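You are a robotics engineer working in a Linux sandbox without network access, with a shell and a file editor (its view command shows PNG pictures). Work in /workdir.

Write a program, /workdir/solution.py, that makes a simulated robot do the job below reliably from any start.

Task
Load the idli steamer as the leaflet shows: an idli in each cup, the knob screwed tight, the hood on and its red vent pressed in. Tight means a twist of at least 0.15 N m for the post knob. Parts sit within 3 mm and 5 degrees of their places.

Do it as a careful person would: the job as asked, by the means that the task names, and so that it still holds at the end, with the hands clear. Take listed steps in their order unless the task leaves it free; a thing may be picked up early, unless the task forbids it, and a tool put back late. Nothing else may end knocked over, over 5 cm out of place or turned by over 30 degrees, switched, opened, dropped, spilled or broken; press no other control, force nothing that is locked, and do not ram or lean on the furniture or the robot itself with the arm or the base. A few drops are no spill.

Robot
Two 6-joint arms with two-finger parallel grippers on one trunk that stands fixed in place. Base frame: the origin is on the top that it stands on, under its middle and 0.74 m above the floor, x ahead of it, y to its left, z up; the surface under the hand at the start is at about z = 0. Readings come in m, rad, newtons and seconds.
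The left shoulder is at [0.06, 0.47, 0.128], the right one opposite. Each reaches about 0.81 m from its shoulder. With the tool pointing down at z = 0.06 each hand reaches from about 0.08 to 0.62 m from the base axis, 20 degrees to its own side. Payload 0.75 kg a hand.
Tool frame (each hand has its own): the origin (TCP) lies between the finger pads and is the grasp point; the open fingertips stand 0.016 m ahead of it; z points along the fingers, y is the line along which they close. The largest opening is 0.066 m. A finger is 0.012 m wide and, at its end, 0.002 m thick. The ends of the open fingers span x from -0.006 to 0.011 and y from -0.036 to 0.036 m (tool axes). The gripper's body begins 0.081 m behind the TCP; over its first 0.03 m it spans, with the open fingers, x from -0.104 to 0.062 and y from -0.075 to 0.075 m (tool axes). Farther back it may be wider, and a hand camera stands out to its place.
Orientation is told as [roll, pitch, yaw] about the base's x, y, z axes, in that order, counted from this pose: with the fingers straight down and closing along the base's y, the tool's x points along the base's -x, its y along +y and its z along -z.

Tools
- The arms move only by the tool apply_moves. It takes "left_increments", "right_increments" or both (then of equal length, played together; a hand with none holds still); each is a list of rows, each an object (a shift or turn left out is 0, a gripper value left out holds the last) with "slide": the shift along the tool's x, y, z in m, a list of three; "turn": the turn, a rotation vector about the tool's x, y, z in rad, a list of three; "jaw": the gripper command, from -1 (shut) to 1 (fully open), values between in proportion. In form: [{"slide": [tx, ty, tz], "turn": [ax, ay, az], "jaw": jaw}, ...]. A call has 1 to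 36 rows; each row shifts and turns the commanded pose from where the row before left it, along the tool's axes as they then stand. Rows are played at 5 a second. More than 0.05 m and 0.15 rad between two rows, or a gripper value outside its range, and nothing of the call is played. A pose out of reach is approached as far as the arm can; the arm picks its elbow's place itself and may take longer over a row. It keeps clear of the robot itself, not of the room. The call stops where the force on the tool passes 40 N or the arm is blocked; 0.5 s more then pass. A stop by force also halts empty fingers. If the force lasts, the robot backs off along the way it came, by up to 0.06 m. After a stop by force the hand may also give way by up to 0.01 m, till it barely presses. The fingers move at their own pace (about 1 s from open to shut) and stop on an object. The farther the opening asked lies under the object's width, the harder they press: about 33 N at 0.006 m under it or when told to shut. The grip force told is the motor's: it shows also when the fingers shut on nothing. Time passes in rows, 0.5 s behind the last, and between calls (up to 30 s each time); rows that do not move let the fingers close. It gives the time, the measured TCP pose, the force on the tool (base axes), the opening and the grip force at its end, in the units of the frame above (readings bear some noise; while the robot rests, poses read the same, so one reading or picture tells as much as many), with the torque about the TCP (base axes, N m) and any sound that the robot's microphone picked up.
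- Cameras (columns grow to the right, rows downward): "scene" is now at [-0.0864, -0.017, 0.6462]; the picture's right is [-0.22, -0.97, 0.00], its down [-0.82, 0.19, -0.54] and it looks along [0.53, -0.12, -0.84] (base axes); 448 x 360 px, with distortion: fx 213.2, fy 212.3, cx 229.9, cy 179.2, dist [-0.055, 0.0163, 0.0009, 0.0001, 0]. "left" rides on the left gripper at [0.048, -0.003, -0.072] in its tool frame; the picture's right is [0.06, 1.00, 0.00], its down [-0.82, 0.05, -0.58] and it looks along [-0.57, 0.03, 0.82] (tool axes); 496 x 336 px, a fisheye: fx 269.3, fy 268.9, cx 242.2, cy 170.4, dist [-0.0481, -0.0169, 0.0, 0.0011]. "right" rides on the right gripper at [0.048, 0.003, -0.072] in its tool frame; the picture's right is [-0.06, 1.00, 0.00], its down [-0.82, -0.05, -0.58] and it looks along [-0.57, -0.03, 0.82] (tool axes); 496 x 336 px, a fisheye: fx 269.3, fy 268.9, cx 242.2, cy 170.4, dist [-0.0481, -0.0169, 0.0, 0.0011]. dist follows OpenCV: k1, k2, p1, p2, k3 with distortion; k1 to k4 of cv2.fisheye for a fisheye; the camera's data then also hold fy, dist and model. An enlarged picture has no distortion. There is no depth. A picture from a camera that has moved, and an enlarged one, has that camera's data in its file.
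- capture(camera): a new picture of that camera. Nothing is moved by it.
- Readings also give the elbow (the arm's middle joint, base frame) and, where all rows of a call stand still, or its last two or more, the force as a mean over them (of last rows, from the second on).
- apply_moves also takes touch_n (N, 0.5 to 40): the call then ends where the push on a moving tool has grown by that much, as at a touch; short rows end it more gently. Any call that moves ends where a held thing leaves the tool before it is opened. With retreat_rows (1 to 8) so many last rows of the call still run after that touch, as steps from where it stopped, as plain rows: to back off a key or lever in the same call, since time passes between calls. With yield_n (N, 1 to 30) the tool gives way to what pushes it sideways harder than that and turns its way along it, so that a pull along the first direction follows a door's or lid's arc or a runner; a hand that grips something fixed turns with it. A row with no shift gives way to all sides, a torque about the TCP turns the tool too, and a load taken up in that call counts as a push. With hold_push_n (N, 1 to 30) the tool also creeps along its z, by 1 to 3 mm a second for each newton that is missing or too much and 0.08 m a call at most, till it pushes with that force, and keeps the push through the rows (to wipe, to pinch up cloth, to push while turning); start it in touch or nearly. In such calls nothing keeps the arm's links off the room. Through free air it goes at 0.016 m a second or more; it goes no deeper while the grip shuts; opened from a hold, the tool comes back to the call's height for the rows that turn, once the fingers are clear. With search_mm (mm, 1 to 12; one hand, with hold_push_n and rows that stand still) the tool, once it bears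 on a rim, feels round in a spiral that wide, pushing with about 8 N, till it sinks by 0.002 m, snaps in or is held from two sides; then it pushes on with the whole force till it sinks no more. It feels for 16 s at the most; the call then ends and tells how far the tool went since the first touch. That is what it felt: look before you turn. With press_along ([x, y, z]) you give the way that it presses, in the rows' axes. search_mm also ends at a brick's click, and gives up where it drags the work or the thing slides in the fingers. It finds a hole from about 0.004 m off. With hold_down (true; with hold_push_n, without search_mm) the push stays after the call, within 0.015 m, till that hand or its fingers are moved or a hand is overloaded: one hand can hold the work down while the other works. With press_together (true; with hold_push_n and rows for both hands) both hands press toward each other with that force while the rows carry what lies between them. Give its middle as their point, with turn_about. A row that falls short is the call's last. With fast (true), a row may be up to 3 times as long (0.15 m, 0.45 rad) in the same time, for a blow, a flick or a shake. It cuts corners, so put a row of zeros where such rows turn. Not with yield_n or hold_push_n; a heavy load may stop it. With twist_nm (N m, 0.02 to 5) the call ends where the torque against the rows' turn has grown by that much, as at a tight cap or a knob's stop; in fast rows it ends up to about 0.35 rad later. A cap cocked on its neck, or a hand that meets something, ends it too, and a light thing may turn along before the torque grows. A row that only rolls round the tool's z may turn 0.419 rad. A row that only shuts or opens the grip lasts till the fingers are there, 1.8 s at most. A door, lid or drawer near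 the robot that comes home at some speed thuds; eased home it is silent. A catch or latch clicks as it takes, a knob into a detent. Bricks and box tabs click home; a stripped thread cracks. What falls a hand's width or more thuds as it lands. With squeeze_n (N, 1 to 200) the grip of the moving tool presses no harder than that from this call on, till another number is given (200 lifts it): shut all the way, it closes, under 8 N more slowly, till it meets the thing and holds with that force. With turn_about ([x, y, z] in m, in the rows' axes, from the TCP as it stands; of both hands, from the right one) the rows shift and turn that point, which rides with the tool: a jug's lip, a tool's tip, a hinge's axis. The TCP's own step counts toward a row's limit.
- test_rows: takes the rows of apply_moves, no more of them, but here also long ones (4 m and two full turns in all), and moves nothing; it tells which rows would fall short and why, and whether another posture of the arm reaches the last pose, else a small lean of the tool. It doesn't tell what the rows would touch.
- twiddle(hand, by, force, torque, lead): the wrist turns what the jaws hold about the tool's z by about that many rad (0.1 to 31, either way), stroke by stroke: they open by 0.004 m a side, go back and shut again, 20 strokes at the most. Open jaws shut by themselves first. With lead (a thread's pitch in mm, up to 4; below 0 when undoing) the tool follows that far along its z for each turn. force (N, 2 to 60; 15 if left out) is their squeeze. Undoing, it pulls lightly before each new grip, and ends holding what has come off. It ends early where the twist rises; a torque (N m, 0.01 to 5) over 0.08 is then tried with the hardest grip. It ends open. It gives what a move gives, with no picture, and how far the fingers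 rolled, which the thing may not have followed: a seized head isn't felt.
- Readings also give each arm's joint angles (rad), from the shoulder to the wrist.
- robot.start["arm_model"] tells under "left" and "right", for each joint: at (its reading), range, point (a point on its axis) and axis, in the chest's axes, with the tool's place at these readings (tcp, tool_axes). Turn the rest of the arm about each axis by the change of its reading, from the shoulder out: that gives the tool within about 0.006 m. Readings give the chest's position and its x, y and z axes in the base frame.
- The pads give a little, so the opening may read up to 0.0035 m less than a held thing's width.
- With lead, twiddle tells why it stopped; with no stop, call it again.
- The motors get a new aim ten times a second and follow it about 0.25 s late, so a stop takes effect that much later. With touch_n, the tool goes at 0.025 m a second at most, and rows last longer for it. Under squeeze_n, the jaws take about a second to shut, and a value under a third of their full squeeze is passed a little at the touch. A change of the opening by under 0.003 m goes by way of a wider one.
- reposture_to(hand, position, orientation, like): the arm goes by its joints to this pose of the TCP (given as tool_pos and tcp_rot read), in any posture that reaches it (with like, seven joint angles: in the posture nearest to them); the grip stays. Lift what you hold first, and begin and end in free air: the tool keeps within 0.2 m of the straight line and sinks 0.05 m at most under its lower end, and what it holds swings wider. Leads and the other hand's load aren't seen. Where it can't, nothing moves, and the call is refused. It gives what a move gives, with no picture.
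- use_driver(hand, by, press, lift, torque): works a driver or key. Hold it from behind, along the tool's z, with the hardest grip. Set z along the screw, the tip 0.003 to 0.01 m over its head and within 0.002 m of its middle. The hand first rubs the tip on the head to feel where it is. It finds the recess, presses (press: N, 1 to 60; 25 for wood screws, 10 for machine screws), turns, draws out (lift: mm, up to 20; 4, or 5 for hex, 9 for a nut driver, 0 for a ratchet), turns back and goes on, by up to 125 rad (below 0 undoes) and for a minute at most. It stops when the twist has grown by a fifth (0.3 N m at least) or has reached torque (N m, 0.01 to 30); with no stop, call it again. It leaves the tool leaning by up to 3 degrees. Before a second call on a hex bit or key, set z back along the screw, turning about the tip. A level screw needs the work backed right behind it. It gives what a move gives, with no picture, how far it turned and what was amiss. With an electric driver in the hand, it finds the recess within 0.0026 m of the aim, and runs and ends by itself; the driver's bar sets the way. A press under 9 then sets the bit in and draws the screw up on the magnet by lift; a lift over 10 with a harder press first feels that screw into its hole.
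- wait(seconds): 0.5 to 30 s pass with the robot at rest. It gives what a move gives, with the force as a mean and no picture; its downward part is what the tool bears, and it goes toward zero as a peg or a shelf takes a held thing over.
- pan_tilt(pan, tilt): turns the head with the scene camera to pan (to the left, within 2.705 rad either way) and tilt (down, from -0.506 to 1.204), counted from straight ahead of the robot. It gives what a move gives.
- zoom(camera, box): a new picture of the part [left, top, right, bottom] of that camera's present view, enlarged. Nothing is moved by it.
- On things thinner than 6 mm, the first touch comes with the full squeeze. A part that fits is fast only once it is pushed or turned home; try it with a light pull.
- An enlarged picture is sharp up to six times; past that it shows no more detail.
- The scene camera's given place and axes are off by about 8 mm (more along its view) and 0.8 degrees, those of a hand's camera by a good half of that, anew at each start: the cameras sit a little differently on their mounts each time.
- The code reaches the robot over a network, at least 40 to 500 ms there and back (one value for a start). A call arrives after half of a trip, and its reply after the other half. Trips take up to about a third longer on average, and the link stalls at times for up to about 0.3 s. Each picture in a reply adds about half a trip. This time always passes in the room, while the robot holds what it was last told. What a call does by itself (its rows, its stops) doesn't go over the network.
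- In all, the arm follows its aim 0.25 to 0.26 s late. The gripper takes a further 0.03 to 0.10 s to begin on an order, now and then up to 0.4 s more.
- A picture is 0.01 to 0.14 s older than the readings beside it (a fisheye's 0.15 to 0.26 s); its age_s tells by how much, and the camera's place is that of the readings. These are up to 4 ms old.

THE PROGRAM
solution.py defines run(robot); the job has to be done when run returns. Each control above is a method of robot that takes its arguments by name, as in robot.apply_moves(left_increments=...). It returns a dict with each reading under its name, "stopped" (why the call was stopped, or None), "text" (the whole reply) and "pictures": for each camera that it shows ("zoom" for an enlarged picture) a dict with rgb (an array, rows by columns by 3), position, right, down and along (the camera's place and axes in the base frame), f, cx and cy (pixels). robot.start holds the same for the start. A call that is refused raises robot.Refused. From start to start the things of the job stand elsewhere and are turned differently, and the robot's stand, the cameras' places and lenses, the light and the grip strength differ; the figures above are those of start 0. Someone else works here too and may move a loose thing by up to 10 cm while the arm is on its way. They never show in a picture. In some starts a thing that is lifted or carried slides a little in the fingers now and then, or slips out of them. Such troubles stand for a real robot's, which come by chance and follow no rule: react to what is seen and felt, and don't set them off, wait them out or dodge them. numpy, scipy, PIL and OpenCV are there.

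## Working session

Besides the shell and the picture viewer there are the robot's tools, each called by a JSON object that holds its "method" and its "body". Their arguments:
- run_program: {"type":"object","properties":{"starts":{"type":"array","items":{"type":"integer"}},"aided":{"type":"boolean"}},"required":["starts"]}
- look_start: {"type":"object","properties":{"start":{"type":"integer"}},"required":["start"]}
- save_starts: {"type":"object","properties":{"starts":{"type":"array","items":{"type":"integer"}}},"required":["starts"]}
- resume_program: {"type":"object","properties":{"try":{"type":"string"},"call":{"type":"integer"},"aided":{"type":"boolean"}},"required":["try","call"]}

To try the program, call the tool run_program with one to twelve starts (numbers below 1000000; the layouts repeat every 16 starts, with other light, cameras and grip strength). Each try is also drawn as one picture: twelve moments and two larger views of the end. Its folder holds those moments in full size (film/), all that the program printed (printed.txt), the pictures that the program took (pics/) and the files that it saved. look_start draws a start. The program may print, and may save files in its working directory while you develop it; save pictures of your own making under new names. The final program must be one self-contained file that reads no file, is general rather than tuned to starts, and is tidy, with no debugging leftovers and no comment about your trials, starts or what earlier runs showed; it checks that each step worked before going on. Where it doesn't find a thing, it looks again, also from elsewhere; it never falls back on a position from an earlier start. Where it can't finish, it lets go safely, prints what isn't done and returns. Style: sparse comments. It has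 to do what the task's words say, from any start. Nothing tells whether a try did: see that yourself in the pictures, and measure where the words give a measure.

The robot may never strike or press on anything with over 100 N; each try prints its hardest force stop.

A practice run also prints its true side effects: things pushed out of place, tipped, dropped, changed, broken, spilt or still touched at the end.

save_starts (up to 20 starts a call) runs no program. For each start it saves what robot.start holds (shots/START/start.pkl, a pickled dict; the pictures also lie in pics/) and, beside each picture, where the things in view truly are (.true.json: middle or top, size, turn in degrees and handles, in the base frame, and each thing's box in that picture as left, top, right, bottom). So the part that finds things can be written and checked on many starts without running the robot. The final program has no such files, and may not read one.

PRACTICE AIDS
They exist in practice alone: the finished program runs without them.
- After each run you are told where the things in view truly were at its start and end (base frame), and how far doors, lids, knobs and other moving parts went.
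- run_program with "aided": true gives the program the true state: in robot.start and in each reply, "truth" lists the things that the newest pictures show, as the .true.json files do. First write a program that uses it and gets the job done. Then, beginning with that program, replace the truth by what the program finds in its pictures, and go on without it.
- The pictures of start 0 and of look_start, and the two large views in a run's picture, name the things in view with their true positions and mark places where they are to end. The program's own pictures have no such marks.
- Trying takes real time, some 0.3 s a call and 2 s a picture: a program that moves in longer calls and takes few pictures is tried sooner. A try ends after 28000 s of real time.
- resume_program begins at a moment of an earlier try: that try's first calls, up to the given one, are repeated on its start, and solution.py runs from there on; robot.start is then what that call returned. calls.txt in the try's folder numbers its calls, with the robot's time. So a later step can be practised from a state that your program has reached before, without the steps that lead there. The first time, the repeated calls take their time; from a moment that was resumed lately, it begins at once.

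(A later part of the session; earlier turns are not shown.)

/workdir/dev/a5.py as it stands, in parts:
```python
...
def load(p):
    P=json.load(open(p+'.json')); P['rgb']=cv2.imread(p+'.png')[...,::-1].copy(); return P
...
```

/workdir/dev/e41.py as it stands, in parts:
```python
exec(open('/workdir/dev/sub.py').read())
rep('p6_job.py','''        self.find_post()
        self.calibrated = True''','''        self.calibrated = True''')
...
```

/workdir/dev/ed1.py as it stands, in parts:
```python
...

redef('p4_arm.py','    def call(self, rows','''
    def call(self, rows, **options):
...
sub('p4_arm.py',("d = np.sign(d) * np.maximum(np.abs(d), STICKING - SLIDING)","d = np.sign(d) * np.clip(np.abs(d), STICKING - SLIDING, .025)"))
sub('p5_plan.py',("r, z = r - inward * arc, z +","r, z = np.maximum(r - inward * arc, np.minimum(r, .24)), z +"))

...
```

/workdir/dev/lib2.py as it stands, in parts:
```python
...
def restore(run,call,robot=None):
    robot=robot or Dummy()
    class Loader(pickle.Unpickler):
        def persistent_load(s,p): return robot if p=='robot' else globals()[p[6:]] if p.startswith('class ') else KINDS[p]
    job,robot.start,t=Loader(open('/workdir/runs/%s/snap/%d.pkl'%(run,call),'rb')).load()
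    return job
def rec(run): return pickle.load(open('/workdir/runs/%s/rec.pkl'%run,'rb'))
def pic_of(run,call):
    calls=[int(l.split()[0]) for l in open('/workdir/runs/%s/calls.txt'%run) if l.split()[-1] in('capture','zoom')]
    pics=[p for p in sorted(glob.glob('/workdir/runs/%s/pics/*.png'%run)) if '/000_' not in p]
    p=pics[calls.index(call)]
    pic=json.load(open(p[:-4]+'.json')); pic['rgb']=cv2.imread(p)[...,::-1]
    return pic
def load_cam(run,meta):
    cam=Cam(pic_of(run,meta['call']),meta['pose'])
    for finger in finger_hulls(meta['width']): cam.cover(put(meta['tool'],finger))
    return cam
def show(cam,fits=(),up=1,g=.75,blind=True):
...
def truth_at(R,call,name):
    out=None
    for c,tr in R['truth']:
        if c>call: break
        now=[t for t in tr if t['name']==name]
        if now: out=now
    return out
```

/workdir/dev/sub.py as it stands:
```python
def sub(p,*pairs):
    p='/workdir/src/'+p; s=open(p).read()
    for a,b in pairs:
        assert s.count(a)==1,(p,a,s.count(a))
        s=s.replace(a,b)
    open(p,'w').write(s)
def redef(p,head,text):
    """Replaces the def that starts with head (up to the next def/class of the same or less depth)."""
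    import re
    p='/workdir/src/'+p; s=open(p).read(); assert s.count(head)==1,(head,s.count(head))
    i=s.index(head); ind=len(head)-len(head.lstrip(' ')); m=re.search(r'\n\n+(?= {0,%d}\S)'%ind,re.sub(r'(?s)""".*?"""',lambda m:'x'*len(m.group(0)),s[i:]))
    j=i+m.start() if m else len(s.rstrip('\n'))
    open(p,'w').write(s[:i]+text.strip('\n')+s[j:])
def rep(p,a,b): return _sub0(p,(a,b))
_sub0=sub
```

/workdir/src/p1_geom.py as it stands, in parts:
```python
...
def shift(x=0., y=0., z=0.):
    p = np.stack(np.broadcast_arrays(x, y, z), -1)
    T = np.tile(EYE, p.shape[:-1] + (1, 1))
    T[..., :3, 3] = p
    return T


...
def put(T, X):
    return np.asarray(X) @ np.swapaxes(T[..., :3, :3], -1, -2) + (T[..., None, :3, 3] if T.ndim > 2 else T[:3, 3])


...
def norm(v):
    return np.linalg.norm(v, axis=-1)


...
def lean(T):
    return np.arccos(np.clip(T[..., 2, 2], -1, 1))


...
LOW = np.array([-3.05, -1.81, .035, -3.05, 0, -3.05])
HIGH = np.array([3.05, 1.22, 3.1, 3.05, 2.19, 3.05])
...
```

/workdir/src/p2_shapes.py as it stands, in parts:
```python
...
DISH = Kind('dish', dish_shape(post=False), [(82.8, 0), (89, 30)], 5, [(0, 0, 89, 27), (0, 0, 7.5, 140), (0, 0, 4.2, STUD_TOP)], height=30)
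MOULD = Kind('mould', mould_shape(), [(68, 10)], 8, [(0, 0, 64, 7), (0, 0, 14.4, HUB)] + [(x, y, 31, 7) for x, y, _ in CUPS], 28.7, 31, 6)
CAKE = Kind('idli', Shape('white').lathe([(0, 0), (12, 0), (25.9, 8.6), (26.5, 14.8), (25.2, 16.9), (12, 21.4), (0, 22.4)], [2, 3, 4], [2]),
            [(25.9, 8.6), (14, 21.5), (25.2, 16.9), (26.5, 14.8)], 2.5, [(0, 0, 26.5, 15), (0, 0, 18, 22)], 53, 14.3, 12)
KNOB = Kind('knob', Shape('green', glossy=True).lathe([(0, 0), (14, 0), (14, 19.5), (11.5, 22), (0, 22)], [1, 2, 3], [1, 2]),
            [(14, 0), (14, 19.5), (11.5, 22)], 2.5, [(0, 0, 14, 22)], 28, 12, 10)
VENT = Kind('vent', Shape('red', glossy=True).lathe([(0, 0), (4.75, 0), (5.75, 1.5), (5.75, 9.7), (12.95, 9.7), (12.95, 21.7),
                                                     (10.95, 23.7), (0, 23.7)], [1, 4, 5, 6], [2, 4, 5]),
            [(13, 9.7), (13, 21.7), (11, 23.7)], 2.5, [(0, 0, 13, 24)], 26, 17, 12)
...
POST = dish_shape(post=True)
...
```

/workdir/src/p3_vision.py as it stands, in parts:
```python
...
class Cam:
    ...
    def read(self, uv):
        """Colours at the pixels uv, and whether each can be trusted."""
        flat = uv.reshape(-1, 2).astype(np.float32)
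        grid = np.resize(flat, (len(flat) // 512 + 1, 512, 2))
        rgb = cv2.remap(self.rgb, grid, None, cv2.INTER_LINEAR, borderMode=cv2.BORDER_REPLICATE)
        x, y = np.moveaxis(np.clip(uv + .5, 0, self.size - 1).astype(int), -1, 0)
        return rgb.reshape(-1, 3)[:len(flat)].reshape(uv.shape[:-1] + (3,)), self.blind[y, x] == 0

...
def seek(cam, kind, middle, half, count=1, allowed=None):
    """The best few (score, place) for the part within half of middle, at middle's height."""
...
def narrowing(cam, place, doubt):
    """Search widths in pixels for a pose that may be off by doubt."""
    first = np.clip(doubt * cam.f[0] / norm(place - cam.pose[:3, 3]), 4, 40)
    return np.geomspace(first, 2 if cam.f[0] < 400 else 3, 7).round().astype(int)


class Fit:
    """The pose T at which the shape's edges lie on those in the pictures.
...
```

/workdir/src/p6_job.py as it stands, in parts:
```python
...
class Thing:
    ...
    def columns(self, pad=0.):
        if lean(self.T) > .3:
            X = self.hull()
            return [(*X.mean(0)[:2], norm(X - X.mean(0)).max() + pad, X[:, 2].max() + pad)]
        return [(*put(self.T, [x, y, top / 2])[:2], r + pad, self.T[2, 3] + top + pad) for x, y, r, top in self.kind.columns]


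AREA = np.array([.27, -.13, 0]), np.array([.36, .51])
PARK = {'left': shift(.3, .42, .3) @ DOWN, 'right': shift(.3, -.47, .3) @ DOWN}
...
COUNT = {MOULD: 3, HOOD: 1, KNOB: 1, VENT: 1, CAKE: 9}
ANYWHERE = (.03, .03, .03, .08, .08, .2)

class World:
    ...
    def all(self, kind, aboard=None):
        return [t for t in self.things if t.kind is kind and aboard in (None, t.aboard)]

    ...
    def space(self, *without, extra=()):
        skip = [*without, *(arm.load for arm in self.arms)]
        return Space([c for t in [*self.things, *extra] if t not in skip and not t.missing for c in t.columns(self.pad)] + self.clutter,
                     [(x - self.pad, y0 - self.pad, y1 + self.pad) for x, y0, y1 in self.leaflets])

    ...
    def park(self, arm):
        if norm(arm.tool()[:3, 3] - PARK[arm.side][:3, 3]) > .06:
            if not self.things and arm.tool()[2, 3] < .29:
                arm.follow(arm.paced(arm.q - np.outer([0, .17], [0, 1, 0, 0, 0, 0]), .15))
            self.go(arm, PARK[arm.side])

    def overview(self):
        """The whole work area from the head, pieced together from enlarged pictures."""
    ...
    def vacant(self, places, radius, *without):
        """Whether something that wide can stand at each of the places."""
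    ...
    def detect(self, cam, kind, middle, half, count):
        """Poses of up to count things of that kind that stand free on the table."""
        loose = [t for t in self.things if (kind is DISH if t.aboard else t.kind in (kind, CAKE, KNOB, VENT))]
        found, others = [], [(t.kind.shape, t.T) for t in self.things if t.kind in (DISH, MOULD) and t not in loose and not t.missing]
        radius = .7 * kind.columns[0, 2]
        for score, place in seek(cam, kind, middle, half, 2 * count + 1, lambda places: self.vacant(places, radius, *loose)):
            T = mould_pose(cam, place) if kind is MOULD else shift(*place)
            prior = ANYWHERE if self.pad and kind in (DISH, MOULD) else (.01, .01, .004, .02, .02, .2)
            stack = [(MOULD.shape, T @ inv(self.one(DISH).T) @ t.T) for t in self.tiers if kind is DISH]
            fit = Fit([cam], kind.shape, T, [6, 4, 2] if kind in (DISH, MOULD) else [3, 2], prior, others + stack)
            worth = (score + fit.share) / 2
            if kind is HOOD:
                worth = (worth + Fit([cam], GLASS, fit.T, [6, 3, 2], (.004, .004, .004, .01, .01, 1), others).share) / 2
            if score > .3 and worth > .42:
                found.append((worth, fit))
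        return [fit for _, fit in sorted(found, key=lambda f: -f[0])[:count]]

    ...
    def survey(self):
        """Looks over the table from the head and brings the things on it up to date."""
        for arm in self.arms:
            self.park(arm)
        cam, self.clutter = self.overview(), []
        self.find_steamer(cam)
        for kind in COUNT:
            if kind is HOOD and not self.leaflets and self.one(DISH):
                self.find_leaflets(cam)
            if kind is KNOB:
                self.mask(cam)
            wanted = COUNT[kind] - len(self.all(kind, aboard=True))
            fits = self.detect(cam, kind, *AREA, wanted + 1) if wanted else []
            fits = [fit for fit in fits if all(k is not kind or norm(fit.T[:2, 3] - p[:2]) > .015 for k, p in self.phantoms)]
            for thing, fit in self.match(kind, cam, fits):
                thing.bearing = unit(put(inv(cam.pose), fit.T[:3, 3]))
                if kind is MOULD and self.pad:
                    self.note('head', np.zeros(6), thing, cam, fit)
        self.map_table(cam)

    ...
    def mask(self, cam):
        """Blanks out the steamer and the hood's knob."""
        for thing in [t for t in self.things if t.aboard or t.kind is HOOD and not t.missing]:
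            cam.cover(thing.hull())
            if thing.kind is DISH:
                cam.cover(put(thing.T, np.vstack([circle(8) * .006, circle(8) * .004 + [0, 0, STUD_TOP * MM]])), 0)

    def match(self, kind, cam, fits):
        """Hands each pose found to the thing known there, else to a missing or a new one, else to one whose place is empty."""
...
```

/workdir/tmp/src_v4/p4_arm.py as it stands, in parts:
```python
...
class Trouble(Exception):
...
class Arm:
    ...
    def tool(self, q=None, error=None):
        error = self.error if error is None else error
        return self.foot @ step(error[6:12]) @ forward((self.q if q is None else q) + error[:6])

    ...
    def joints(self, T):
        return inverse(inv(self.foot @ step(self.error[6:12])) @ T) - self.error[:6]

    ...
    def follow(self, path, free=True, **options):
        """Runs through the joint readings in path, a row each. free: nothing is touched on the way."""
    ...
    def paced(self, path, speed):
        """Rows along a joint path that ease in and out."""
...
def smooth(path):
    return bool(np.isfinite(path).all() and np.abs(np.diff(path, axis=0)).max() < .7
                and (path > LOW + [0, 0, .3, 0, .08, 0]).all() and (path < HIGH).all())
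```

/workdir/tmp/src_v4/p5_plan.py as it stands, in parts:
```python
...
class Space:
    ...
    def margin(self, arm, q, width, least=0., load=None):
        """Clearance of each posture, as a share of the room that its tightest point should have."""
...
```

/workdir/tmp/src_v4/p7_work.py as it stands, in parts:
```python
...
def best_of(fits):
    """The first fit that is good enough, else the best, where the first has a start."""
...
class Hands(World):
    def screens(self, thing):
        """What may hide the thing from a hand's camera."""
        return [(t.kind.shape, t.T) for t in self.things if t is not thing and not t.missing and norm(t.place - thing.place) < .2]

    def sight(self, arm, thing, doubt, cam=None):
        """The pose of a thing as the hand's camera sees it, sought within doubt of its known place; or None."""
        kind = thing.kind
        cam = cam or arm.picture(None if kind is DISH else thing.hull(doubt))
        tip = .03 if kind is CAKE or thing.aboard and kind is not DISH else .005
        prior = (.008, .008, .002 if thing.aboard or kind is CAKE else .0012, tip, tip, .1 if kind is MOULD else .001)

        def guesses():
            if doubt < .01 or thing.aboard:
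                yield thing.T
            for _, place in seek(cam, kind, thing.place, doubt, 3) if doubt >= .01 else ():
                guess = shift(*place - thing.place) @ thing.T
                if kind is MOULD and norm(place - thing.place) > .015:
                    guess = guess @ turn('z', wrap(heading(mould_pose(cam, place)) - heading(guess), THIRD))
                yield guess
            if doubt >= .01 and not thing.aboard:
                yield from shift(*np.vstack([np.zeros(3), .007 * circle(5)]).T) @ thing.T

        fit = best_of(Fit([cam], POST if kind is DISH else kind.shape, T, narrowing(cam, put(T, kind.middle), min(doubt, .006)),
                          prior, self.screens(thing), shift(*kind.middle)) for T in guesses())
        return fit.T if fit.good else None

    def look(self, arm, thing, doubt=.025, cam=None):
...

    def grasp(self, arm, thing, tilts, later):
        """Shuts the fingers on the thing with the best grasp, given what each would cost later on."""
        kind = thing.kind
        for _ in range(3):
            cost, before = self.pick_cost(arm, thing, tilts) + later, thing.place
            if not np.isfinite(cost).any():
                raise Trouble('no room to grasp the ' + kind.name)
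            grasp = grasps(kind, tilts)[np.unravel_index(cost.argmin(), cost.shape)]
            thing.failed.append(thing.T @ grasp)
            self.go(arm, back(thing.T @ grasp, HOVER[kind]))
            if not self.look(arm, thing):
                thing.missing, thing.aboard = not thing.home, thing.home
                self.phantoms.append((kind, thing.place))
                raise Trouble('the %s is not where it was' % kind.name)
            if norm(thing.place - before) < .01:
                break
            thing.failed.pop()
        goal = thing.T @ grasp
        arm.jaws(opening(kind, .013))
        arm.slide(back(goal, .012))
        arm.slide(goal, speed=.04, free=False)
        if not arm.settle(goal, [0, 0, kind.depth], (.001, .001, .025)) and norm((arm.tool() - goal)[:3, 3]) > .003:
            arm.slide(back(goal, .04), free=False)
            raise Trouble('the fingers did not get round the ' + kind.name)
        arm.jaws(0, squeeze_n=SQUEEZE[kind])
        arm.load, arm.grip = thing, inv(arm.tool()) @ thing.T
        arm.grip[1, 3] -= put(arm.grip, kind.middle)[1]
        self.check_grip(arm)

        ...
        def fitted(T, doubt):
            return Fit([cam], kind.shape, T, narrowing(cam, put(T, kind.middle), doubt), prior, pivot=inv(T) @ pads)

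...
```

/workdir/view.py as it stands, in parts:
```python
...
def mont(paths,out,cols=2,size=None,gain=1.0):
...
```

```bash
cd /workdir; head -20 runs/020_start116/dbg.txt | cut -c1-170; echo; head -16 runs/020_start117/dbg.txt | cut -c1-170; echo; grep -n "TROUBLE\|> fill_cup\|> recover\|detect\|> take\|> relay\|search_mould" runs/020_start119/dbg.txt | sed -n 14,60p | cut -c1-150; python3 dev/fin.py 020_start{118,120,121,122,123}
```

```text
   0.0  snapshot 0
   0.0  > calibrate
   2.1    !! TROUBLE no clear way for the left arm
   2.1  snapshot 1
   2.1  > recover
   4.7  snapshot 3
   4.7  > calibrate
   4.7    !! TROUBLE no clear way for the left arm
   4.7  snapshot 3
   4.7  > recover
   7.2  snapshot 5
   7.2  > calibrate
   7.2    !! TROUBLE no clear way for the left arm
   7.2  snapshot 5
   7.2  > recover
   9.8  snapshot 7
   9.8  > calibrate
   9.8    !! TROUBLE no clear way for the left arm
   9.8  snapshot 7
   9.8  > recover

   0.0  snapshot 0
   0.0  > calibrate
   2.1    !! TROUBLE no clear way for the left arm
   2.1  snapshot 1
   2.1  > recover
   4.7  snapshot 3
   4.7  > calibrate
   4.7    !! TROUBLE no clear way for the left arm
   4.7  snapshot 3
   4.7  > recover
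   7.3  snapshot 5
   7.3  > calibrate
   7.3    !! TROUBLE no clear way for the left arm
   7.3  snapshot 5
   7.3  > recover
   9.8  snapshot 7

154: 230.3   > take right idli[ 394. -258.    0.]  
165: 237.9    !! TROUBLE the idli is not where it was
167: 237.9  > recover
170: 244.0      detect dish 1 of 1 [(array([ 327.5, -107.8]), np.float64(0.87))]
172: 244.0  > fill_cup
173: 244.0   > take right idli[ 304. -283.    0.]  
201: 282.1      detect dish 1 of 1 [(array([ 327.4, -107.8]), np.float64(0.87))]
208: 288.9   > take right mould[252. 221.   0.]  
272: 327.5  > fill_cup
273: 327.5   > take right idli[ 103. -181.    0.]  
288: 358.2  > fill_cup
289: 358.2   > take right idli[  14. -228.    0.]  
304: 393.1  > fill_cup
305: 393.1   > take right idli[ 330. -451.    0.]  
334: 426.3      detect dish 1 of 1 [(array([ 327.6, -107.6]), np.float64(0.84))]
335: 426.3   > relay mould[417. 228.   0.] 
336: 426.3    > take left mould[417. 228.   0.]  
353: 463.3   > take right mould[185.  11.   0.]  
385: 500.4  > fill_cup
386: 500.4   > take right idli[ 296. -365.    0.]  
401: 527.5  > fill_cup
402: 527.5   > take right idli[ 200. -428.    0.]  
417: 554.7  > fill_cup
418: 554.7   > relay idli[532. -71.   0.] 
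419: 554.7   > take right idli[532. -71.   0.]  
420: 554.7    !! TROUBLE no room to grasp the idli
422: 554.7  > recover
425: 562.5      detect dish 1 of 1 [(array([ 328.1, -107.6]), np.float64(0.83))]
427: 562.5  > fill_cup
428: 562.5   > relay idli[532. -71.   0.] 
429: 562.5   > take right idli[532. -71.   0.]  
430: 562.5    !! TROUBLE no room to grasp the idli
432: 562.5  > recover
434: 567.4      detect dish 1 of 1 [(array([ 327.8, -107.6]), np.float64(0.84))]
436: 567.4  > fill_cup
437: 567.4   > relay idli[532. -71.   0.] 
438: 567.4   > take right idli[532. -71.   0.]  
439: 567.4    !! TROUBLE no room to grasp the idli
441: 567.4  > recover
443: 572.2      detect dish 1 of 1 [(array([ 328. , -107.6]), np.float64(0.83))]
445: 572.2  > fill_cup
446: 572.2   > relay idli[532. -71.   0.] 
447: 572.2   > take right idli[532. -71.   0.]  
448: 572.2    !! TROUBLE no room to grasp the idli
450: 572.2  > recover
452: 577.0      detect dish 1 of 1 [(array([ 328.2, -107.7]), np.float64(0.82))]
454: 577.0  > fill_cup
020_start118 558 mould 0.9/y0 0.2/y-1 1.0/y-1 | idli 0.6 1.1 1.2 0.2 0.3 1.9 2.5 0.9 0.2 | knob 0.0/z157 | hood 1.0/z110 | vent 1.0/z200
020_start120 568 mould 0.3/y-1 0.3/y-1 1.3/y-1 | idli 2.4 1.0 1.4 1.4 1.0 1.3 2.8 0.9 2.5 | knob 0.0/z157 | hood 0.0/z110 | vent 0.0/z200
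020_start121 565 mould 0.2/y0 0.8/y0 0.8/y-1 | idli 1.2 1.0 1.4 2.3 0.5 1.4 1.3 1.1 1.7 | knob 0.0/z157 | hood 1.0/z110 | vent 1.0/z200
020_start122 584 mould 0.7/y-1 0.7/y-1 0.2/y-1 | idli 0.2 1.6 1.9 0.2 1.3 1.2 2.5 1.4 1.1 | knob 0.0/z157 | hood 0.0/z110 | vent 0.0/z200
020_start123 592 mould 0.2/y0 0.2/y0 1.1/y-1 | idli 1.1 0.5 1.0 1.6 1.0 2.2 1.1 2.1 1.5 | knob 0.0/z157 | hood 1.0/z110 | vent 1.0/z200
```

```bash
cd /workdir && cat > dev/j17.py <<'EOF'
exec(open('/workdir/dev/lib2.py').read())
for s in (116,117):
    job=restore('020_start%d'%s,3); a=job.left; print(s,a.tool()[:3,3],a.q,job.robot.start['left_tool_pos'],job.space().margin(a,np.array([a.q,a.joints(PARK['left'])]),a.width,.015))
EOF
python3 dev/j17.py; grep -n "TROUBLE" runs/020_start119/dbg.txt | head -3; sed -n '138,172p' runs/020_start119/dbg.txt | grep -v look_at_load | cut -c1-150; ls runs/020_start119/snap | sort -n | tr '\n' ' '
```

```text
116 [0.28 0.02 0.31] [-1.12  0.66  0.27 -0.    2.05 -1.12] [0.289, -0.0064, 0.2174] [19.32 19.07]
117 [0.28 0.01 0.3 ] [-1.12  0.67  0.28  0.    2.04 -1.12] [0.2886, -0.0068, 0.2165] [18.86 19.07]
146: 224.6    !! TROUBLE the idli is not where it was
165: 237.9    !! TROUBLE the idli is not where it was
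420: 554.7    !! TROUBLE no room to grasp the idli
 224.6    go right at [ 427.  -412.8   72.6] yaw -0 tilt 20 off [2.  2.3 1.7]
 224.6    f072_sight white share 0.69/0.69 n 88 at [ 447.4 -413.9    1.7] moved [-2.5 -0.3  1.7] lean 2.8 turned -0.0
 224.6    f073_sight white share 0.69/0.69 n 88 at [ 447.5 -413.9    1.7] moved [-0.7 -0.9  1.7] lean 2.8 turned -0.0
 224.6    f074_sight white share 0.66/0.66 n 88 at [ 447.4 -413.9    1.7] moved [-7.7 -0.9  1.7] lean 2.8 turned -0.0
 224.6    f075_sight white share 0.68/0.68 n 88 at [ 447.4 -413.9    1.7] moved [-2.9 -7.6  1.7] lean 2.9 turned 0.0
 224.6    f076_sight white share 0.53/0.36 n 87 at [ 442.8 -411.3    3. ] moved [ 0.3 -2.4  3. ] lean 2.6 turned 0.0
 224.6    f077_sight white share 0.66/0.59 n 87 at [ 444.3 -415.     3.9] moved [1.8 2.2 3.9] lean 1.3 turned -0.0
 224.6    f078_sight white share 0.69/0.69 n 88 at [ 447.5 -413.9    1.7] moved [-2.9  5.7  1.7] lean 2.8 turned -0.0
 224.6    !! TROUBLE the idli is not where it was
 224.6  snapshot 122
 224.6  > recover
 227.1   > survey
 230.3    go right at [ 300. -470.  300.] yaw -0 tilt -0 off [ 0.1 -4.7  0.2]
 230.3      detect dish 1 of 1 [(array([ 328. , -107.9]), np.float64(0.89))]
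 230.3  snapshot 131
 230.3  > fill_cup
 230.3   > take right idli[ 394. -258.    0.]  
 237.9    go right at [ 380.7 -274.6   72.6] yaw 52 tilt 20 off [-2.9  5.1  1.9]
 237.9    f079_sight white share 0.53/0.35 n 88 at [ 384.8 -260.6   -0.9] moved [ 1.5 -1.4 -0.9] lean 1.2 turned 0.0
 237.9    f080_sight white share 0.50/0.22 n 74 at [ 416.  -283.8    0.8] moved [ 1.1 -0.2  0.8] lean 0.1 turned -0.0
 237.9    f081_sight white share 0.39/0.13 n 87 at [ 417.4 -236.2   -0.2] moved [-0.   0.3 -0.2] lean 0.1 turned -0.0
 237.9    f082_sight white share 0.47/0.28 n 86 at [ 394.6 -258.1   -0.3] moved [ 1.  -0.3 -0.3] lean 0.9 turned 0.0
 237.9    f083_sight white share 0.53/0.34 n 87 at [ 398.4 -259.3   -2.2] moved [-2.3 -1.5 -2.2] lean 1.3 turned -0.0
 237.9    f084_sight white share 0.45/0.29 n 87 at [ 395.1 -254.1   -2.2] moved [-0.7 -3.  -2.2] lean 1.1 turned -0.0
 237.9    f085_sight white share 0.48/0.25 n 87 at [ 386.8 -252.8    0.1] moved [-1.1  0.8  0.1] lean 0.9 turned -0.0
 237.9    f086_sight white share 0.45/0.33 n 87 at [ 384.6 -262.4   -0.4] moved [-3.4 -0.5 -0.4] lean 0.7 turned -0.0
 237.9    f087_sight white share 0.46/0.30 n 87 at [ 396.3 -262.3    0.2] moved [0.5 2.2 0.2] lean 0.5 turned 0.0
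 237.9    !! TROUBLE the idli is not where it was
 237.9  snapshot 133
 237.9  > recover
 240.5   > survey
 244.0    go right at [ 300. -470.  300.] yaw -0 tilt -0 off [ 1.5 -2.4 -1.3]
 244.0      detect dish 1 of 1 [(array([ 327.5, -107.8]), np.float64(0.87))]
 244.0  snapshot 142
 244.0  > fill_cup
0.pkl 45.pkl 77.pkl 100.pkl 120.pkl 122.pkl 131.pkl 133.pkl 142.pkl 161.pkl 163.pkl 194.pkl 214.pkl 236.pkl 255.pkl 257.pkl 303.pkl 323.pkl 343.pkl 352.pkl 360.pkl 368.pkl 376.pkl 384.pkl 392.pkl 400.pkl 
```

```bash
cd /workdir && cat > dev/j18.py <<'EOF'
exec(open('/workdir/dev/lib2.py').read())
run='020_start119'; R=rec(run); f=[f for f in R['fits'] if f['name'].startswith('f072')][0]; cam=load_cam(run,f['meta'])
a=cv2.imread('/workdir/runs/%s/fits/f072_sight.jpg'%run); b=cv2.imread('/workdir/runs/%s/fits/f079_sight.jpg'%run)
mont([a,show(cam,g=.6),b,'/workdir/runs/020_start116/film/00_0s.png'],'/workdir/tmp/v.png',2,640)
print([t for t in truth_at(R,121,'idli') if t['centre'][1]<-.4])
EOF
python3 dev/j18.py
```

```text
[{'name': 'idli', 'centre': [0.325, -0.452, 0.015], 'size': [0.053, 0.053, 0.022], 'yaw': 159.0, 'tilt': 0, 'foot_top_z': [0.004, 0.027]}, {'name': 'idli', 'centre': [0.194, -0.426, 0.015], 'size': [0.053, 0.053, 0.022], 'yaw': 74.0, 'tilt': 0, 'foot_top_z': [0.004, 0.027]}, {'name': 'idli', 'centre': [0.446, -0.416, 0.013], 'size': [0.053, 0.053, 0.022], 'yaw': -23.0, 'tilt': 8, 'foot_top_z': [-0.003, 0.029]}]
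```

View /workdir/tmp/v.png

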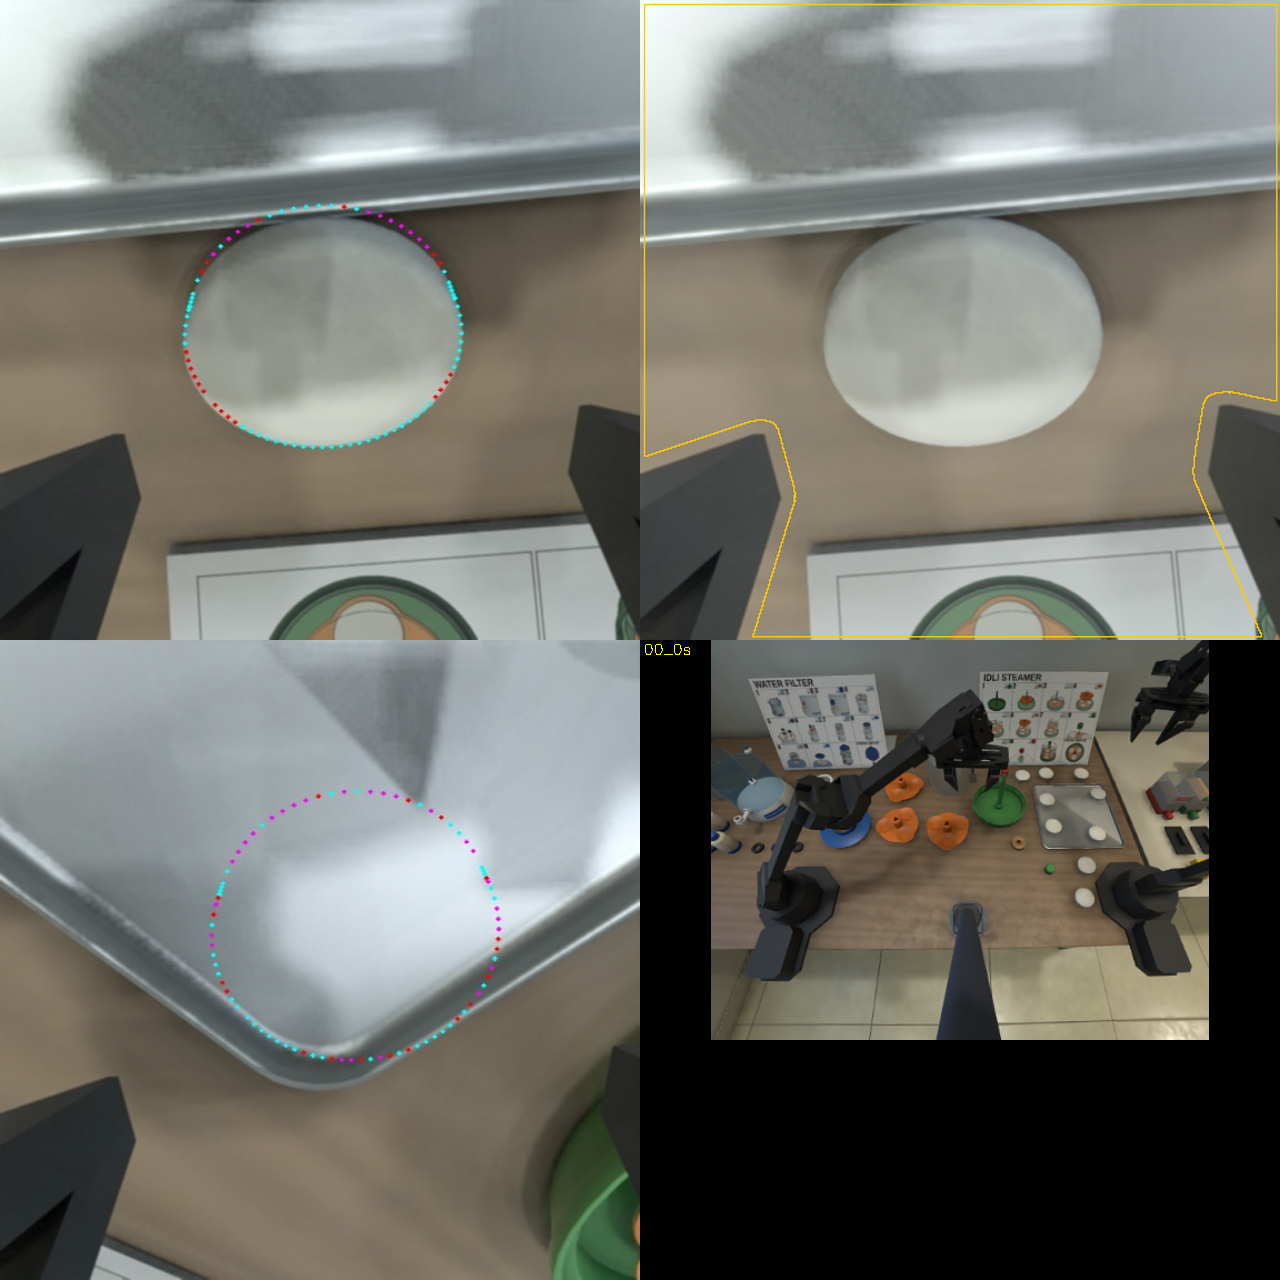

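```bash
cd /workdir && ls shots | wc -l && cat > dev/j19.py <<'EOF'
import pickle,glob,numpy as np
np.set_printoptions(precision=2,suppress=True,linewidth=200)
seen=[]
for p in sorted(glob.glob('/workdir/shots/*/start.pkl'),key=lambda p:int(p.split('/')[-2])):
    s=pickle.load(open(p,'rb')); v=np.r_[s['left_tool_pos'],s['right_tool_pos']]
    print(p.split('/')[-2],v,np.r_[s['left_tcp_rot'],s['right_tcp_rot']],'elbows %.2f %.2f'%(s['left_joint angles'][3],s['right_joint angles'][3]))
EOF
python3 dev/j19.py | head -50
```

```text
16
0 [ 0.4   0.47  0.2   0.34 -0.46  0.32] [0.   0.01 0.   0.   0.01 0.  ] elbows 1.73 1.50
1 [ 0.4   0.47  0.2   0.34 -0.39  0.3 ] [ 0.    0.01 -0.01 -0.01  0.01  0.  ] elbows 1.73 1.53
2 [ 0.29 -0.01  0.22  0.31 -0.28  0.27] [ 0.02  0.01 -0.01 -0.01  0.01  0.  ] elbows 0.36 1.58
3 [ 0.4   0.47  0.29  0.35 -0.47  0.3 ] [ 0.    0.01  0.   -0.    0.01  0.  ] elbows 1.42 1.58
4 [ 0.29  0.02  0.22  0.27 -0.32  0.35] [ 0.02  0.01 -0.   -0.01  0.01  0.  ] elbows 0.73 1.43
5 [ 0.4   0.47  0.2   0.32 -0.45  0.3 ] [ 0.    0.01 -0.   -0.    0.01  0.  ] elbows 1.73 1.63
6 [ 0.34  0.07  0.22  0.3  -0.19  0.26] [ 0.01  0.01 -0.01 -0.01  0.01  0.01] elbows 0.89 1.42
7 [ 0.34  0.07  0.24  0.29 -0.19  0.26] [ 0.01  0.01 -0.01 -0.01  0.01  0.  ] elbows 0.74 1.42
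8 [ 0.4   0.47  0.26  0.3  -0.47  0.26] [ 0.    0.01 -0.01 -0.    0.01 -0.  ] elbows 1.55 1.83
9 [ 0.4   0.47  0.28  0.35 -0.34  0.28] [ 0.    0.02  0.   -0.01  0.01  0.  ] elbows 1.48 1.53
10 [ 0.4   0.47  0.29  0.34 -0.4   0.3 ] [ 0.    0.01  0.   -0.01  0.01  0.  ] elbows 1.41 1.57
11 [ 0.4   0.47  0.24  0.34 -0.38  0.25] [ 0.    0.01  0.   -0.01  0.01  0.  ] elbows 1.60 1.73
12 [ 0.29 -0.01  0.22  0.28 -0.31  0.32] [ 0.    0.   -0.   -0.01  0.01  0.  ] elbows 0.26 1.53
13 [ 0.29 -0.    0.22  0.34 -0.32  0.29] [ 0.02  0.01 -0.01 -0.01  0.01  0.  ] elbows 0.44 1.49
14 [ 0.29  0.01  0.22  0.36 -0.46  0.27] [ 0.02  0.01 -0.01 -0.    0.01  0.  ] elbows 0.57 1.63
15 [ 0.4   0.47  0.2   0.36 -0.43  0.31] [0.   0.01 0.   0.   0.01 0.  ] elbows 1.73 1.47
```

```bash
cd /workdir && cat > dev/j20.py <<'EOF'
exec(open('/workdir/dev/lib2.py').read())
for run in sorted(os.listdir('/workdir/runs')):
    if run[:3] not in ('018','020'): continue
    R=rec(run); last=None
    for f in R['fits']:
        if f['kind']!='idli' or 'sight' not in f['name'] or f['guess'][2,3]>.015 or f['meta']['call']==last: continue
        last=f['meta']['call']; tr=truth_at(R,last,'idli'); t=min(tr,key=lambda t:norm(np.array(t['centre'][:2])-f['T'][:2,3]))
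        if f['share']>.9 and t['tilt']<3: continue
        cam=load_cam(run,f['meta']); row=[]
        for tip in (.03,.08,.15):
            g=Fit([cam],CAKE.shape,f['T'],narrowing(cam,f['T'][:3,3],.004),(.008,.008,.002,tip,tip,.001),(),shift(*CAKE.middle))
            row.append('%.2f lean %4.1f z %4.1f'%(g.strength,np.degrees(lean(g.T)),put(g.T,[0,0,.0112])[2]*1000))
        print(run[-3:],f['name'][:4],'true tilt %d z %d off %2.0f |'%(t['tilt'],t['centre'][2]*1000,1000*norm(np.array(t['centre'][:2])-f['T'][:2,3])),' | '.join(row))
EOF
python3 dev/j20.py
```

```text
108 f038 true tilt 8 z 13 off  4 | 0.98 lean  8.2 z 17.5 | 0.98 lean  8.2 z 17.5 | 0.98 lean  8.2 z 17.5
108 f064 true tilt 0 z 11 off  4 | 0.80 lean  3.4 z 11.8 | 0.80 lean  3.5 z 11.8 | 0.80 lean  3.5 z 11.8
108 f118 true tilt 0 z 15 off  5 | 0.90 lean  0.2 z 18.9 | 0.91 lean  0.6 z 19.2 | 0.90 lean  0.7 z 19.2
108 f140 true tilt 0 z 15 off  5 | 0.81 lean  0.7 z 17.6 | 0.81 lean  1.0 z 17.6 | 0.81 lean  0.8 z 17.6
109 f124 true tilt 3 z 16 off  7 | 0.94 lean  3.2 z 18.0 | 0.94 lean  3.4 z 18.0 | 0.92 lean  3.4 z 18.0
109 f131 true tilt 8 z 13 off  7 | 0.99 lean  6.2 z 13.2 | 0.99 lean  7.2 z 13.4 | 0.99 lean  7.4 z 13.4
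110 f008 true tilt 0 z 11 off 71 | 0.00 lean  0.0 z 11.2 | 0.00 lean  0.0 z 11.2 | 0.00 lean  0.0 z 11.2
110 f118 true tilt 1 z 15 off  2 | 0.91 lean  1.5 z 17.1 | 0.90 lean  1.7 z 17.1 | 0.90 lean  1.7 z 17.1
111 f160 true tilt 2 z 16 off  2 | 0.87 lean  0.4 z 16.9 | 0.86 lean  1.2 z 16.9 | 0.85 lean  2.0 z 16.9
112 f008 true tilt 0 z 15 off  2 | 0.83 lean  1.8 z 16.2 | 0.83 lean  2.0 z 16.3 | 0.85 lean  2.0 z 16.2
112 f021 true tilt 9 z 13 off  3 | 0.92 lean  6.0 z 12.1 | 0.95 lean  7.4 z 12.4 | 0.96 lean  7.5 z 12.5
112 f081 true tilt 8 z 13 off  2 | 0.96 lean  5.1 z 13.7 | 0.95 lean  5.9 z 13.9 | 0.95 lean  6.0 z 13.9
112 f095 true tilt 0 z 15 off  2 | 0.88 lean  2.4 z 15.8 | 0.88 lean  2.5 z 15.9 | 0.88 lean  2.5 z 15.9
113 f052 true tilt 0 z 15 off  1 | 0.80 lean  3.2 z 15.9 | 0.81 lean  3.3 z 15.9 | 0.81 lean  3.3 z 15.9
114 f071 true tilt 8 z 13 off  0 | 0.98 lean  8.1 z 17.6 | 0.99 lean  8.3 z 17.8 | 0.99 lean  8.3 z 17.8
118 f072 true tilt 8 z 13 off  1 | 1.00 lean  8.3 z 14.2 | 0.99 lean  8.4 z 14.3 | 1.00 lean  8.5 z 14.3
118 f196 true tilt 9 z 13 off  4 | 0.95 lean  6.4 z 13.0 | 0.95 lean  7.6 z 13.1 | 0.95 lean  7.8 z 13.2
119 f072 true tilt 8 z 13 off  3 | 0.98 lean  7.7 z 14.8 | 0.99 lean  7.9 z 14.9 | 0.99 lean  7.9 z 14.9
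119 f079 true tilt 0 z 15 off 90 | 0.35 lean  2.2 z 10.7 | 0.35 lean  2.4 z  9.6 | 0.35 lean  2.2 z  9.4
120 f027 true tilt 0 z 11 off  7 | 0.88 lean  0.1 z 12.5 | 0.88 lean  0.1 z 12.5 | 0.88 lean  0.1 z 12.5
120 f076 true tilt 0 z 15 off  8 | 0.88 lean  3.6 z 15.9 | 0.90 lean  3.8 z 16.0 | 0.90 lean  3.8 z 16.0
121 f075 true tilt 2 z 16 off  4 | 0.89 lean  3.1 z 16.8 | 0.85 lean  3.5 z 17.0 | 0.84 lean  3.5 z 17.0
123 f066 true tilt 3 z 16 off  7 | 0.97 lean  1.9 z 17.1 | 0.97 lean  2.4 z 17.1 | 0.99 lean  2.5 z 17.1
123 f154 true tilt 0 z 15 off  6 | 0.83 lean  2.2 z 17.3 | 0.96 lean  6.2 z 17.8 | 0.97 lean  6.2 z 17.9
```

```bash
cd /workdir && cat >> dev/lib2.py <<'EOF'
class Replay:
    """Hands out the pictures of a run from a call on."""
    class Refused(Exception): pass
    def __init__(s,run,call):
        s.run=run; s.calls=[int(l.split()[0]) for l in open('/workdir/runs/%s/calls.txt'%run) if l.split()[-1] in('capture','zoom') and int(l.split()[0])>=call]
    def zoom(s,**k): return dict(pictures=dict(zoom=pic_of(s.run,s.calls.pop(0))))
def overviews(run):
    L=[l.split() for l in open('/workdir/runs/%s/calls.txt'%run)]; z=[l[-1]=='zoom' for l in L]
    return [int(L[i][0]) for i in range(1,len(L)-5) if all(z[i:i+6]) and not z[i-1] and len({L[j][1] for j in range(i,i+6)})<=2]
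EOF
cat > dev/j21.py <<'EOF'
exec(open('/workdir/dev/lib2.py').read())
NAME={CAKE:'idli',KNOB:'post knob',VENT:'steam vent'}; out={k:([],[]) for k in NAME}; missed=[]
for run in sorted(os.listdir('/workdir/runs')):
    if run[:3] not in sys.argv[1:]: continue
    R=rec(run); snaps=sorted(int(os.path.basename(p)[:-4]) for p in glob.glob('/workdir/runs/%s/snap/*.pkl'%run))
    for c in overviews(run)[2:]:
        job=restore(run,max(s for s in snaps if s<c))
        if not job.calibrated: continue
        job.robot=Replay(run,c)
        try: cam=job.overview()
        except Exception as e: print(run,c,e); continue
        job.mask(cam); job.clutter=[]
        for kind,name in NAME.items():
            tr=[np.array(t['centre']) for t in truth_at(R,c+5,name) or [] if t['centre'][2]<.025]
            loose=[t for t in job.things if not t.aboard and t.kind in NAME]; others=[(t.kind.shape,t.T) for t in job.things if t.kind in (DISH,MOULD)]
            for score,place in seek(cam,kind,*AREA,len(tr)+4,lambda P:job.vacant(P,.7*kind.columns[0,2],*loose)):
                fit=Fit([cam],kind.shape,shift(*place),[3,2],(.01,.01,.004,.02,.02,.2),others)
                real=any(norm(t[:2]-fit.T[:2,3])<.018 for t in tr)
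                if score>.3: out[kind][not real].append((score,fit.share,fit.strength,int(run[-3:]),*fit.T[:2,3]))
pickle.dump({k.name:v for k,v in out.items()},open('/workdir/tmp/worth.pkl','wb'))
for k,(a,b) in out.items():
    for nm,v in (('real',a),('false',b)):
        v=np.array(v).reshape(-1,6)
        if len(v): print(k.name,nm,len(v),'score',np.percentile(v[:,0],[0,5,50,95,100]),'worth',np.percentile((v[:,0]+v[:,1])/2,[0,5,50,95,100]),'strong',np.percentile((v[:,0]+v[:,2])/2,[0,5,50,95,100]))
EOF
time python3 dev/j21.py 018 020
```

```text
real	0m0.819s
user	0m0.944s
sys	0m0.055s
```

```bash
cd /workdir && sed -n 1,14p runs/020_start119/calls.txt; sed -i 's/ and len({L\[j\]\[1\] for j in range(i,i+6)})<=2//' dev/lib2.py; python3 -c "
exec(open('/workdir/dev/lib2.py').read()); print(overviews('020_start119'))"
```

```text
1 1.6 s apply_moves
2 5.2 s apply_moves
3 8.5 s apply_moves
4 9.7 s pan_tilt
5 9.8 s capture
6 9.9 s zoom
7 10.2 s zoom
8 10.3 s zoom
9 10.5 s zoom
10 10.7 s zoom
11 10.9 s zoom
12 16.1 s apply_moves
13 16.2 s capture
14 19.4 s apply_moves
[6, 40, 126, 137, 165, 259, 347, 355, 363, 371, 379, 387, 395]
```

```bash
cd /workdir && time python3 dev/j21.py 018 020
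```

```text
idli real 170 score [0.74 0.9  1.   1.   1.  ] worth [0.62 0.78 0.9  1.   1.  ] strong [0.59 0.77 0.9  1.   1.  ]
idli false 216 score [0.45 0.51 0.61 0.71 0.78] worth [0.38 0.42 0.52 0.6  0.63] strong [0.34 0.39 0.49 0.56 0.58]
knob real 41 score [0.31 0.79 0.96 0.98 0.99] worth [0.43 0.89 0.98 0.99 0.99] strong [0.43 0.89 0.98 0.99 0.99]
vent real 53 score [0.86 0.91 0.99 1.   1.  ] worth [0.85 0.88 0.98 1.   1.  ] strong [0.85 0.88 0.98 1.   1.  ]
vent false 21 score [0.33 0.33 0.35 0.35 0.36] worth [0.37 0.39 0.45 0.47 0.48] strong [0.35 0.37 0.4  0.43 0.44]
real	0m41.450s
user	0m40.911s
sys	0m2.177s
```

```bash
cd /workdir && cat > dev/e42.py <<'EOF'
exec(open('/workdir/dev/sub.py').read())
rep('p5_plan.py' if False else 'p4_arm.py','''                and (path > LOW + [0, 0, .3, 0, .08, 0]).all() and (path < HIGH).all())''',
'''                and (path > np.minimum(LOW + [0, 0, .3, 0, .08, 0], path[0] - .01)).all() and (path < np.maximum(HIGH, path[0] + .01)).all())''')
rep('p6_job.py','''            if not self.things and arm.tool()[2, 3] < .29:
                arm.follow(arm.paced(arm.q - np.outer([0, .17], [0, 1, 0, 0, 0, 0]), .15))
''','''            lift, fold = .17 * (arm.tool()[2, 3] < .29), max(.75 - arm.q[2], 0)
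            if not self.things and lift + fold:
                arm.follow(arm.paced(arm.q + np.outer([0, 1], [0, -lift - fold / 2, fold, 0, -fold / 2, 0]), .15))
''')
rep('p6_job.py','''ANYWHERE =''','''SMALL = CAKE, KNOB, VENT
ANYWHERE =''')
rep('p6_job.py','t.kind in (kind, CAKE, KNOB, VENT))]','t.kind in (kind, *SMALL))]')
rep('p6_job.py','''            if score > .3 and worth > .42:
''','''            elif kind in SMALL and cam.model is None:       # from the head, gleams on steel look much alike
                worth -= .18 + .1 * sum(norm(place - p) < .02 for p in self.phantoms)
            if score > .3 and worth > .42:
''')
rep('p6_job.py','''            fits = self.detect(cam, kind, *AREA, wanted + 1) if wanted else []
            fits = [fit for fit in fits if all(k is not kind or norm(fit.T[:2, 3] - p[:2]) > .015 for k, p in self.phantoms)]
            for thing, fit in self.match(kind, cam, fits):
''','''            for thing, fit in self.match(kind, cam, self.detect(cam, kind, *AREA, wanted + 1) if wanted else []):
''')
rep('p7_work.py','''            if not np.isfinite(cost).any():
                raise Trouble('no room to grasp the ' + kind.name)
            grasp =''','''            if not np.isfinite(cost).any():
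                self.distrust(thing, 'there is no room to grasp the %s')
            grasp =''')
rep('p7_work.py','''                thing.missing, thing.aboard = not thing.home, thing.home
                self.phantoms.append((kind, thing.place))
                raise Trouble('the %s is not where it was' % kind.name)
''','''                self.distrust(thing, 'the %s is not where it was')
''')
rep('p7_work.py','''    def grasp(self, arm, thing, tilts, later):''','''    def distrust(self, thing, why):
        """The thing has to be found anew."""
        thing.missing, thing.aboard = not thing.home, thing.home
        self.phantoms.append(thing.place)
        raise Trouble(why % thing.kind.name)

    def grasp(self, arm, thing, tilts, later):''')
rep('p7_work.py','''        fit = best_of(Fit([cam], POST if kind is DISH else kind.shape, T, narrowing(cam, put(T, kind.middle), min(doubt, .006)),
                          prior, self.screens(thing), shift(*kind.middle)) for T in guesses())
        return fit.T if fit.good else None
''','''        def fitted(T):
            return Fit([cam], POST if kind is DISH else kind.shape, T, narrowing(cam, put(T, kind.middle), min(doubt, .006)),
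                       prior, self.screens(thing), shift(*kind.middle))

        fit = best_of(map(fitted, guesses()))
        if kind is CAKE and .5 < fit.strength < .85:        # it may lean on something
            fit = best_of([fit, fitted(fit.T)])
        return fit.T if fit.good else None
''')
EOF
python3 dev/e42.py && ./build.sh && sed -n 1,60p dev/fake.py
```

```text
 1873 11818 96165 solution.py
"""Kinematic stand-in for the robot, to catch slips in the code before a run."""
import pickle,json,numpy as np
from scipy.spatial.transform import Rotation as Ro
class Fake:
    class Refused(Exception): pass
    def __init__(s,n,S):
        s.S=S; s.start=pickle.load(open(f'/workdir/shots/{n}/start.pkl','rb')); s.t=0
        s.truth=json.load(open(f'/workdir/shots/{n}/pics/000_scene.true.json'))['things']; s.start['truth']=s.truth
        s.T={}; s.w={'left':.066,'right':.066}
        for h in s.w:
            T=S.shift(*s.start[h+'_tool_pos']); T[:3,:3]=Ro.from_euler('xyz',s.start[h+'_tcp_rot']).as_matrix(); s.T[h]=T@S.DOWN
    def reply(s):
        r=dict(stopped=None,text='',time_s=s.t,truth=s.truth)
        for h,T in s.T.items():
            q=s.S.inverse(s.S.shift(*-s.S.SHOULDER[h])@T)*([-1,1,1,-1,1,-1] if h=='left' else 1)
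            r.update({h+'_tool_pos':T[:3,3],h+'_tcp_rot':Ro.from_matrix((T@s.S.DOWN)[:3,:3]).as_euler('xyz'),h+'_joint angles':np.insert(q,2,0),h+'_width':s.w[h],h+'_grasp_force':0,h+'_ft_force':[0,0,0],h+'_moment':[0,0,0]})
        return r
    def apply_moves(s,**k):
        for h in s.T:
            for row in k.get(h+'_increments',[]):
                d=np.r_[row.get('slide',[0,0,0]),row.get('turn',[0,0,0])]; assert np.linalg.norm(d[:3])<.05 and (np.linalg.norm(d[3:])<.1501 or np.linalg.norm(d[:5])<1e-9 and abs(d[5])<.41),d
                s.T[h]=s.T[h]@s.S.step(d); s.t+=.2
                if 'jaw' in row: s.w[h]=.033*(row['jaw']+1)
        s.t+=.6; return s.reply()
    def pan_tilt(s,**k): return s.reply()
    def capture(s,camera): return dict(pictures={camera:s.start['pictures'][camera]},truth=s.truth)
    def zoom(s,camera,box): return dict(pictures={'zoom':s.start['pictures'][camera]},truth=s.truth)
```

{"method": "save_starts", "body": {"starts": [116,117,130,131,132,133,134,135,136,137,138,139,140,141,142,143,144,145,146,147]}}

```text
shots/116: start.pkl, pics/000_scene.true.json, pics/000_right.true.json, pics/000_left.true.json
shots/117: start.pkl, pics/000_scene.true.json, pics/000_right.true.json, pics/000_left.true.json
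shots/130: start.pkl, pics/000_scene.true.json, pics/000_right.true.json, pics/000_left.true.json
shots/131: start.pkl, pics/000_scene.true.json, pics/000_right.true.json, pics/000_left.true.json
shots/132: start.pkl, pics/000_scene.true.json, pics/000_right.true.json, pics/000_left.true.json
shots/133: start.pkl, pics/000_scene.true.json, pics/000_right.true.json, pics/000_left.true.json
shots/134: start.pkl, pics/000_scene.true.json, pics/000_right.true.json, pics/000_left.true.json
shots/135: start.pkl, pics/000_scene.true.json, pics/000_right.true.json, pics/000_left.true.json
shots/136: start.pkl, pics/000_scene.true.json, pics/000_right.true.json, pics/000_left.true.json
shots/137: start.pkl, pics/000_scene.true.json, pics/000_right.true.json, pics/000_left.true.json
shots/138: start.pkl, pics/000_scene.true.json, pics/000_right.true.json, pics/000_left.true.json
shots/139: start.pkl, pics/000_scene.true.json, pics/000_right.true.json, pics/000_left.true.json
shots/140: start.pkl, pics/000_scene.true.json, pics/000_right.true.json, pics/000_left.true.json
shots/141: start.pkl, pics/000_scene.true.json, pics/000_right.true.json, pics/000_left.true.json
shots/142: start.pkl, pics/000_scene.true.json, pics/000_right.true.json, pics/000_left.true.json
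shots/143: start.pkl, pics/000_scene.true.json, pics/000_right.true.json, pics/000_left.true.json
shots/144: start.pkl, pics/000_scene.true.json, pics/000_right.true.json, pics/000_left.true.json
shots/145: start.pkl, pics/000_scene.true.json, pics/000_right.true.json, pics/000_left.true.json
shots/146: start.pkl, pics/000_scene.true.json, pics/000_right.true.json, pics/000_left.true.json
shots/147: start.pkl, pics/000_scene.true.json, pics/000_right.true.json, pics/000_left.true.json
```

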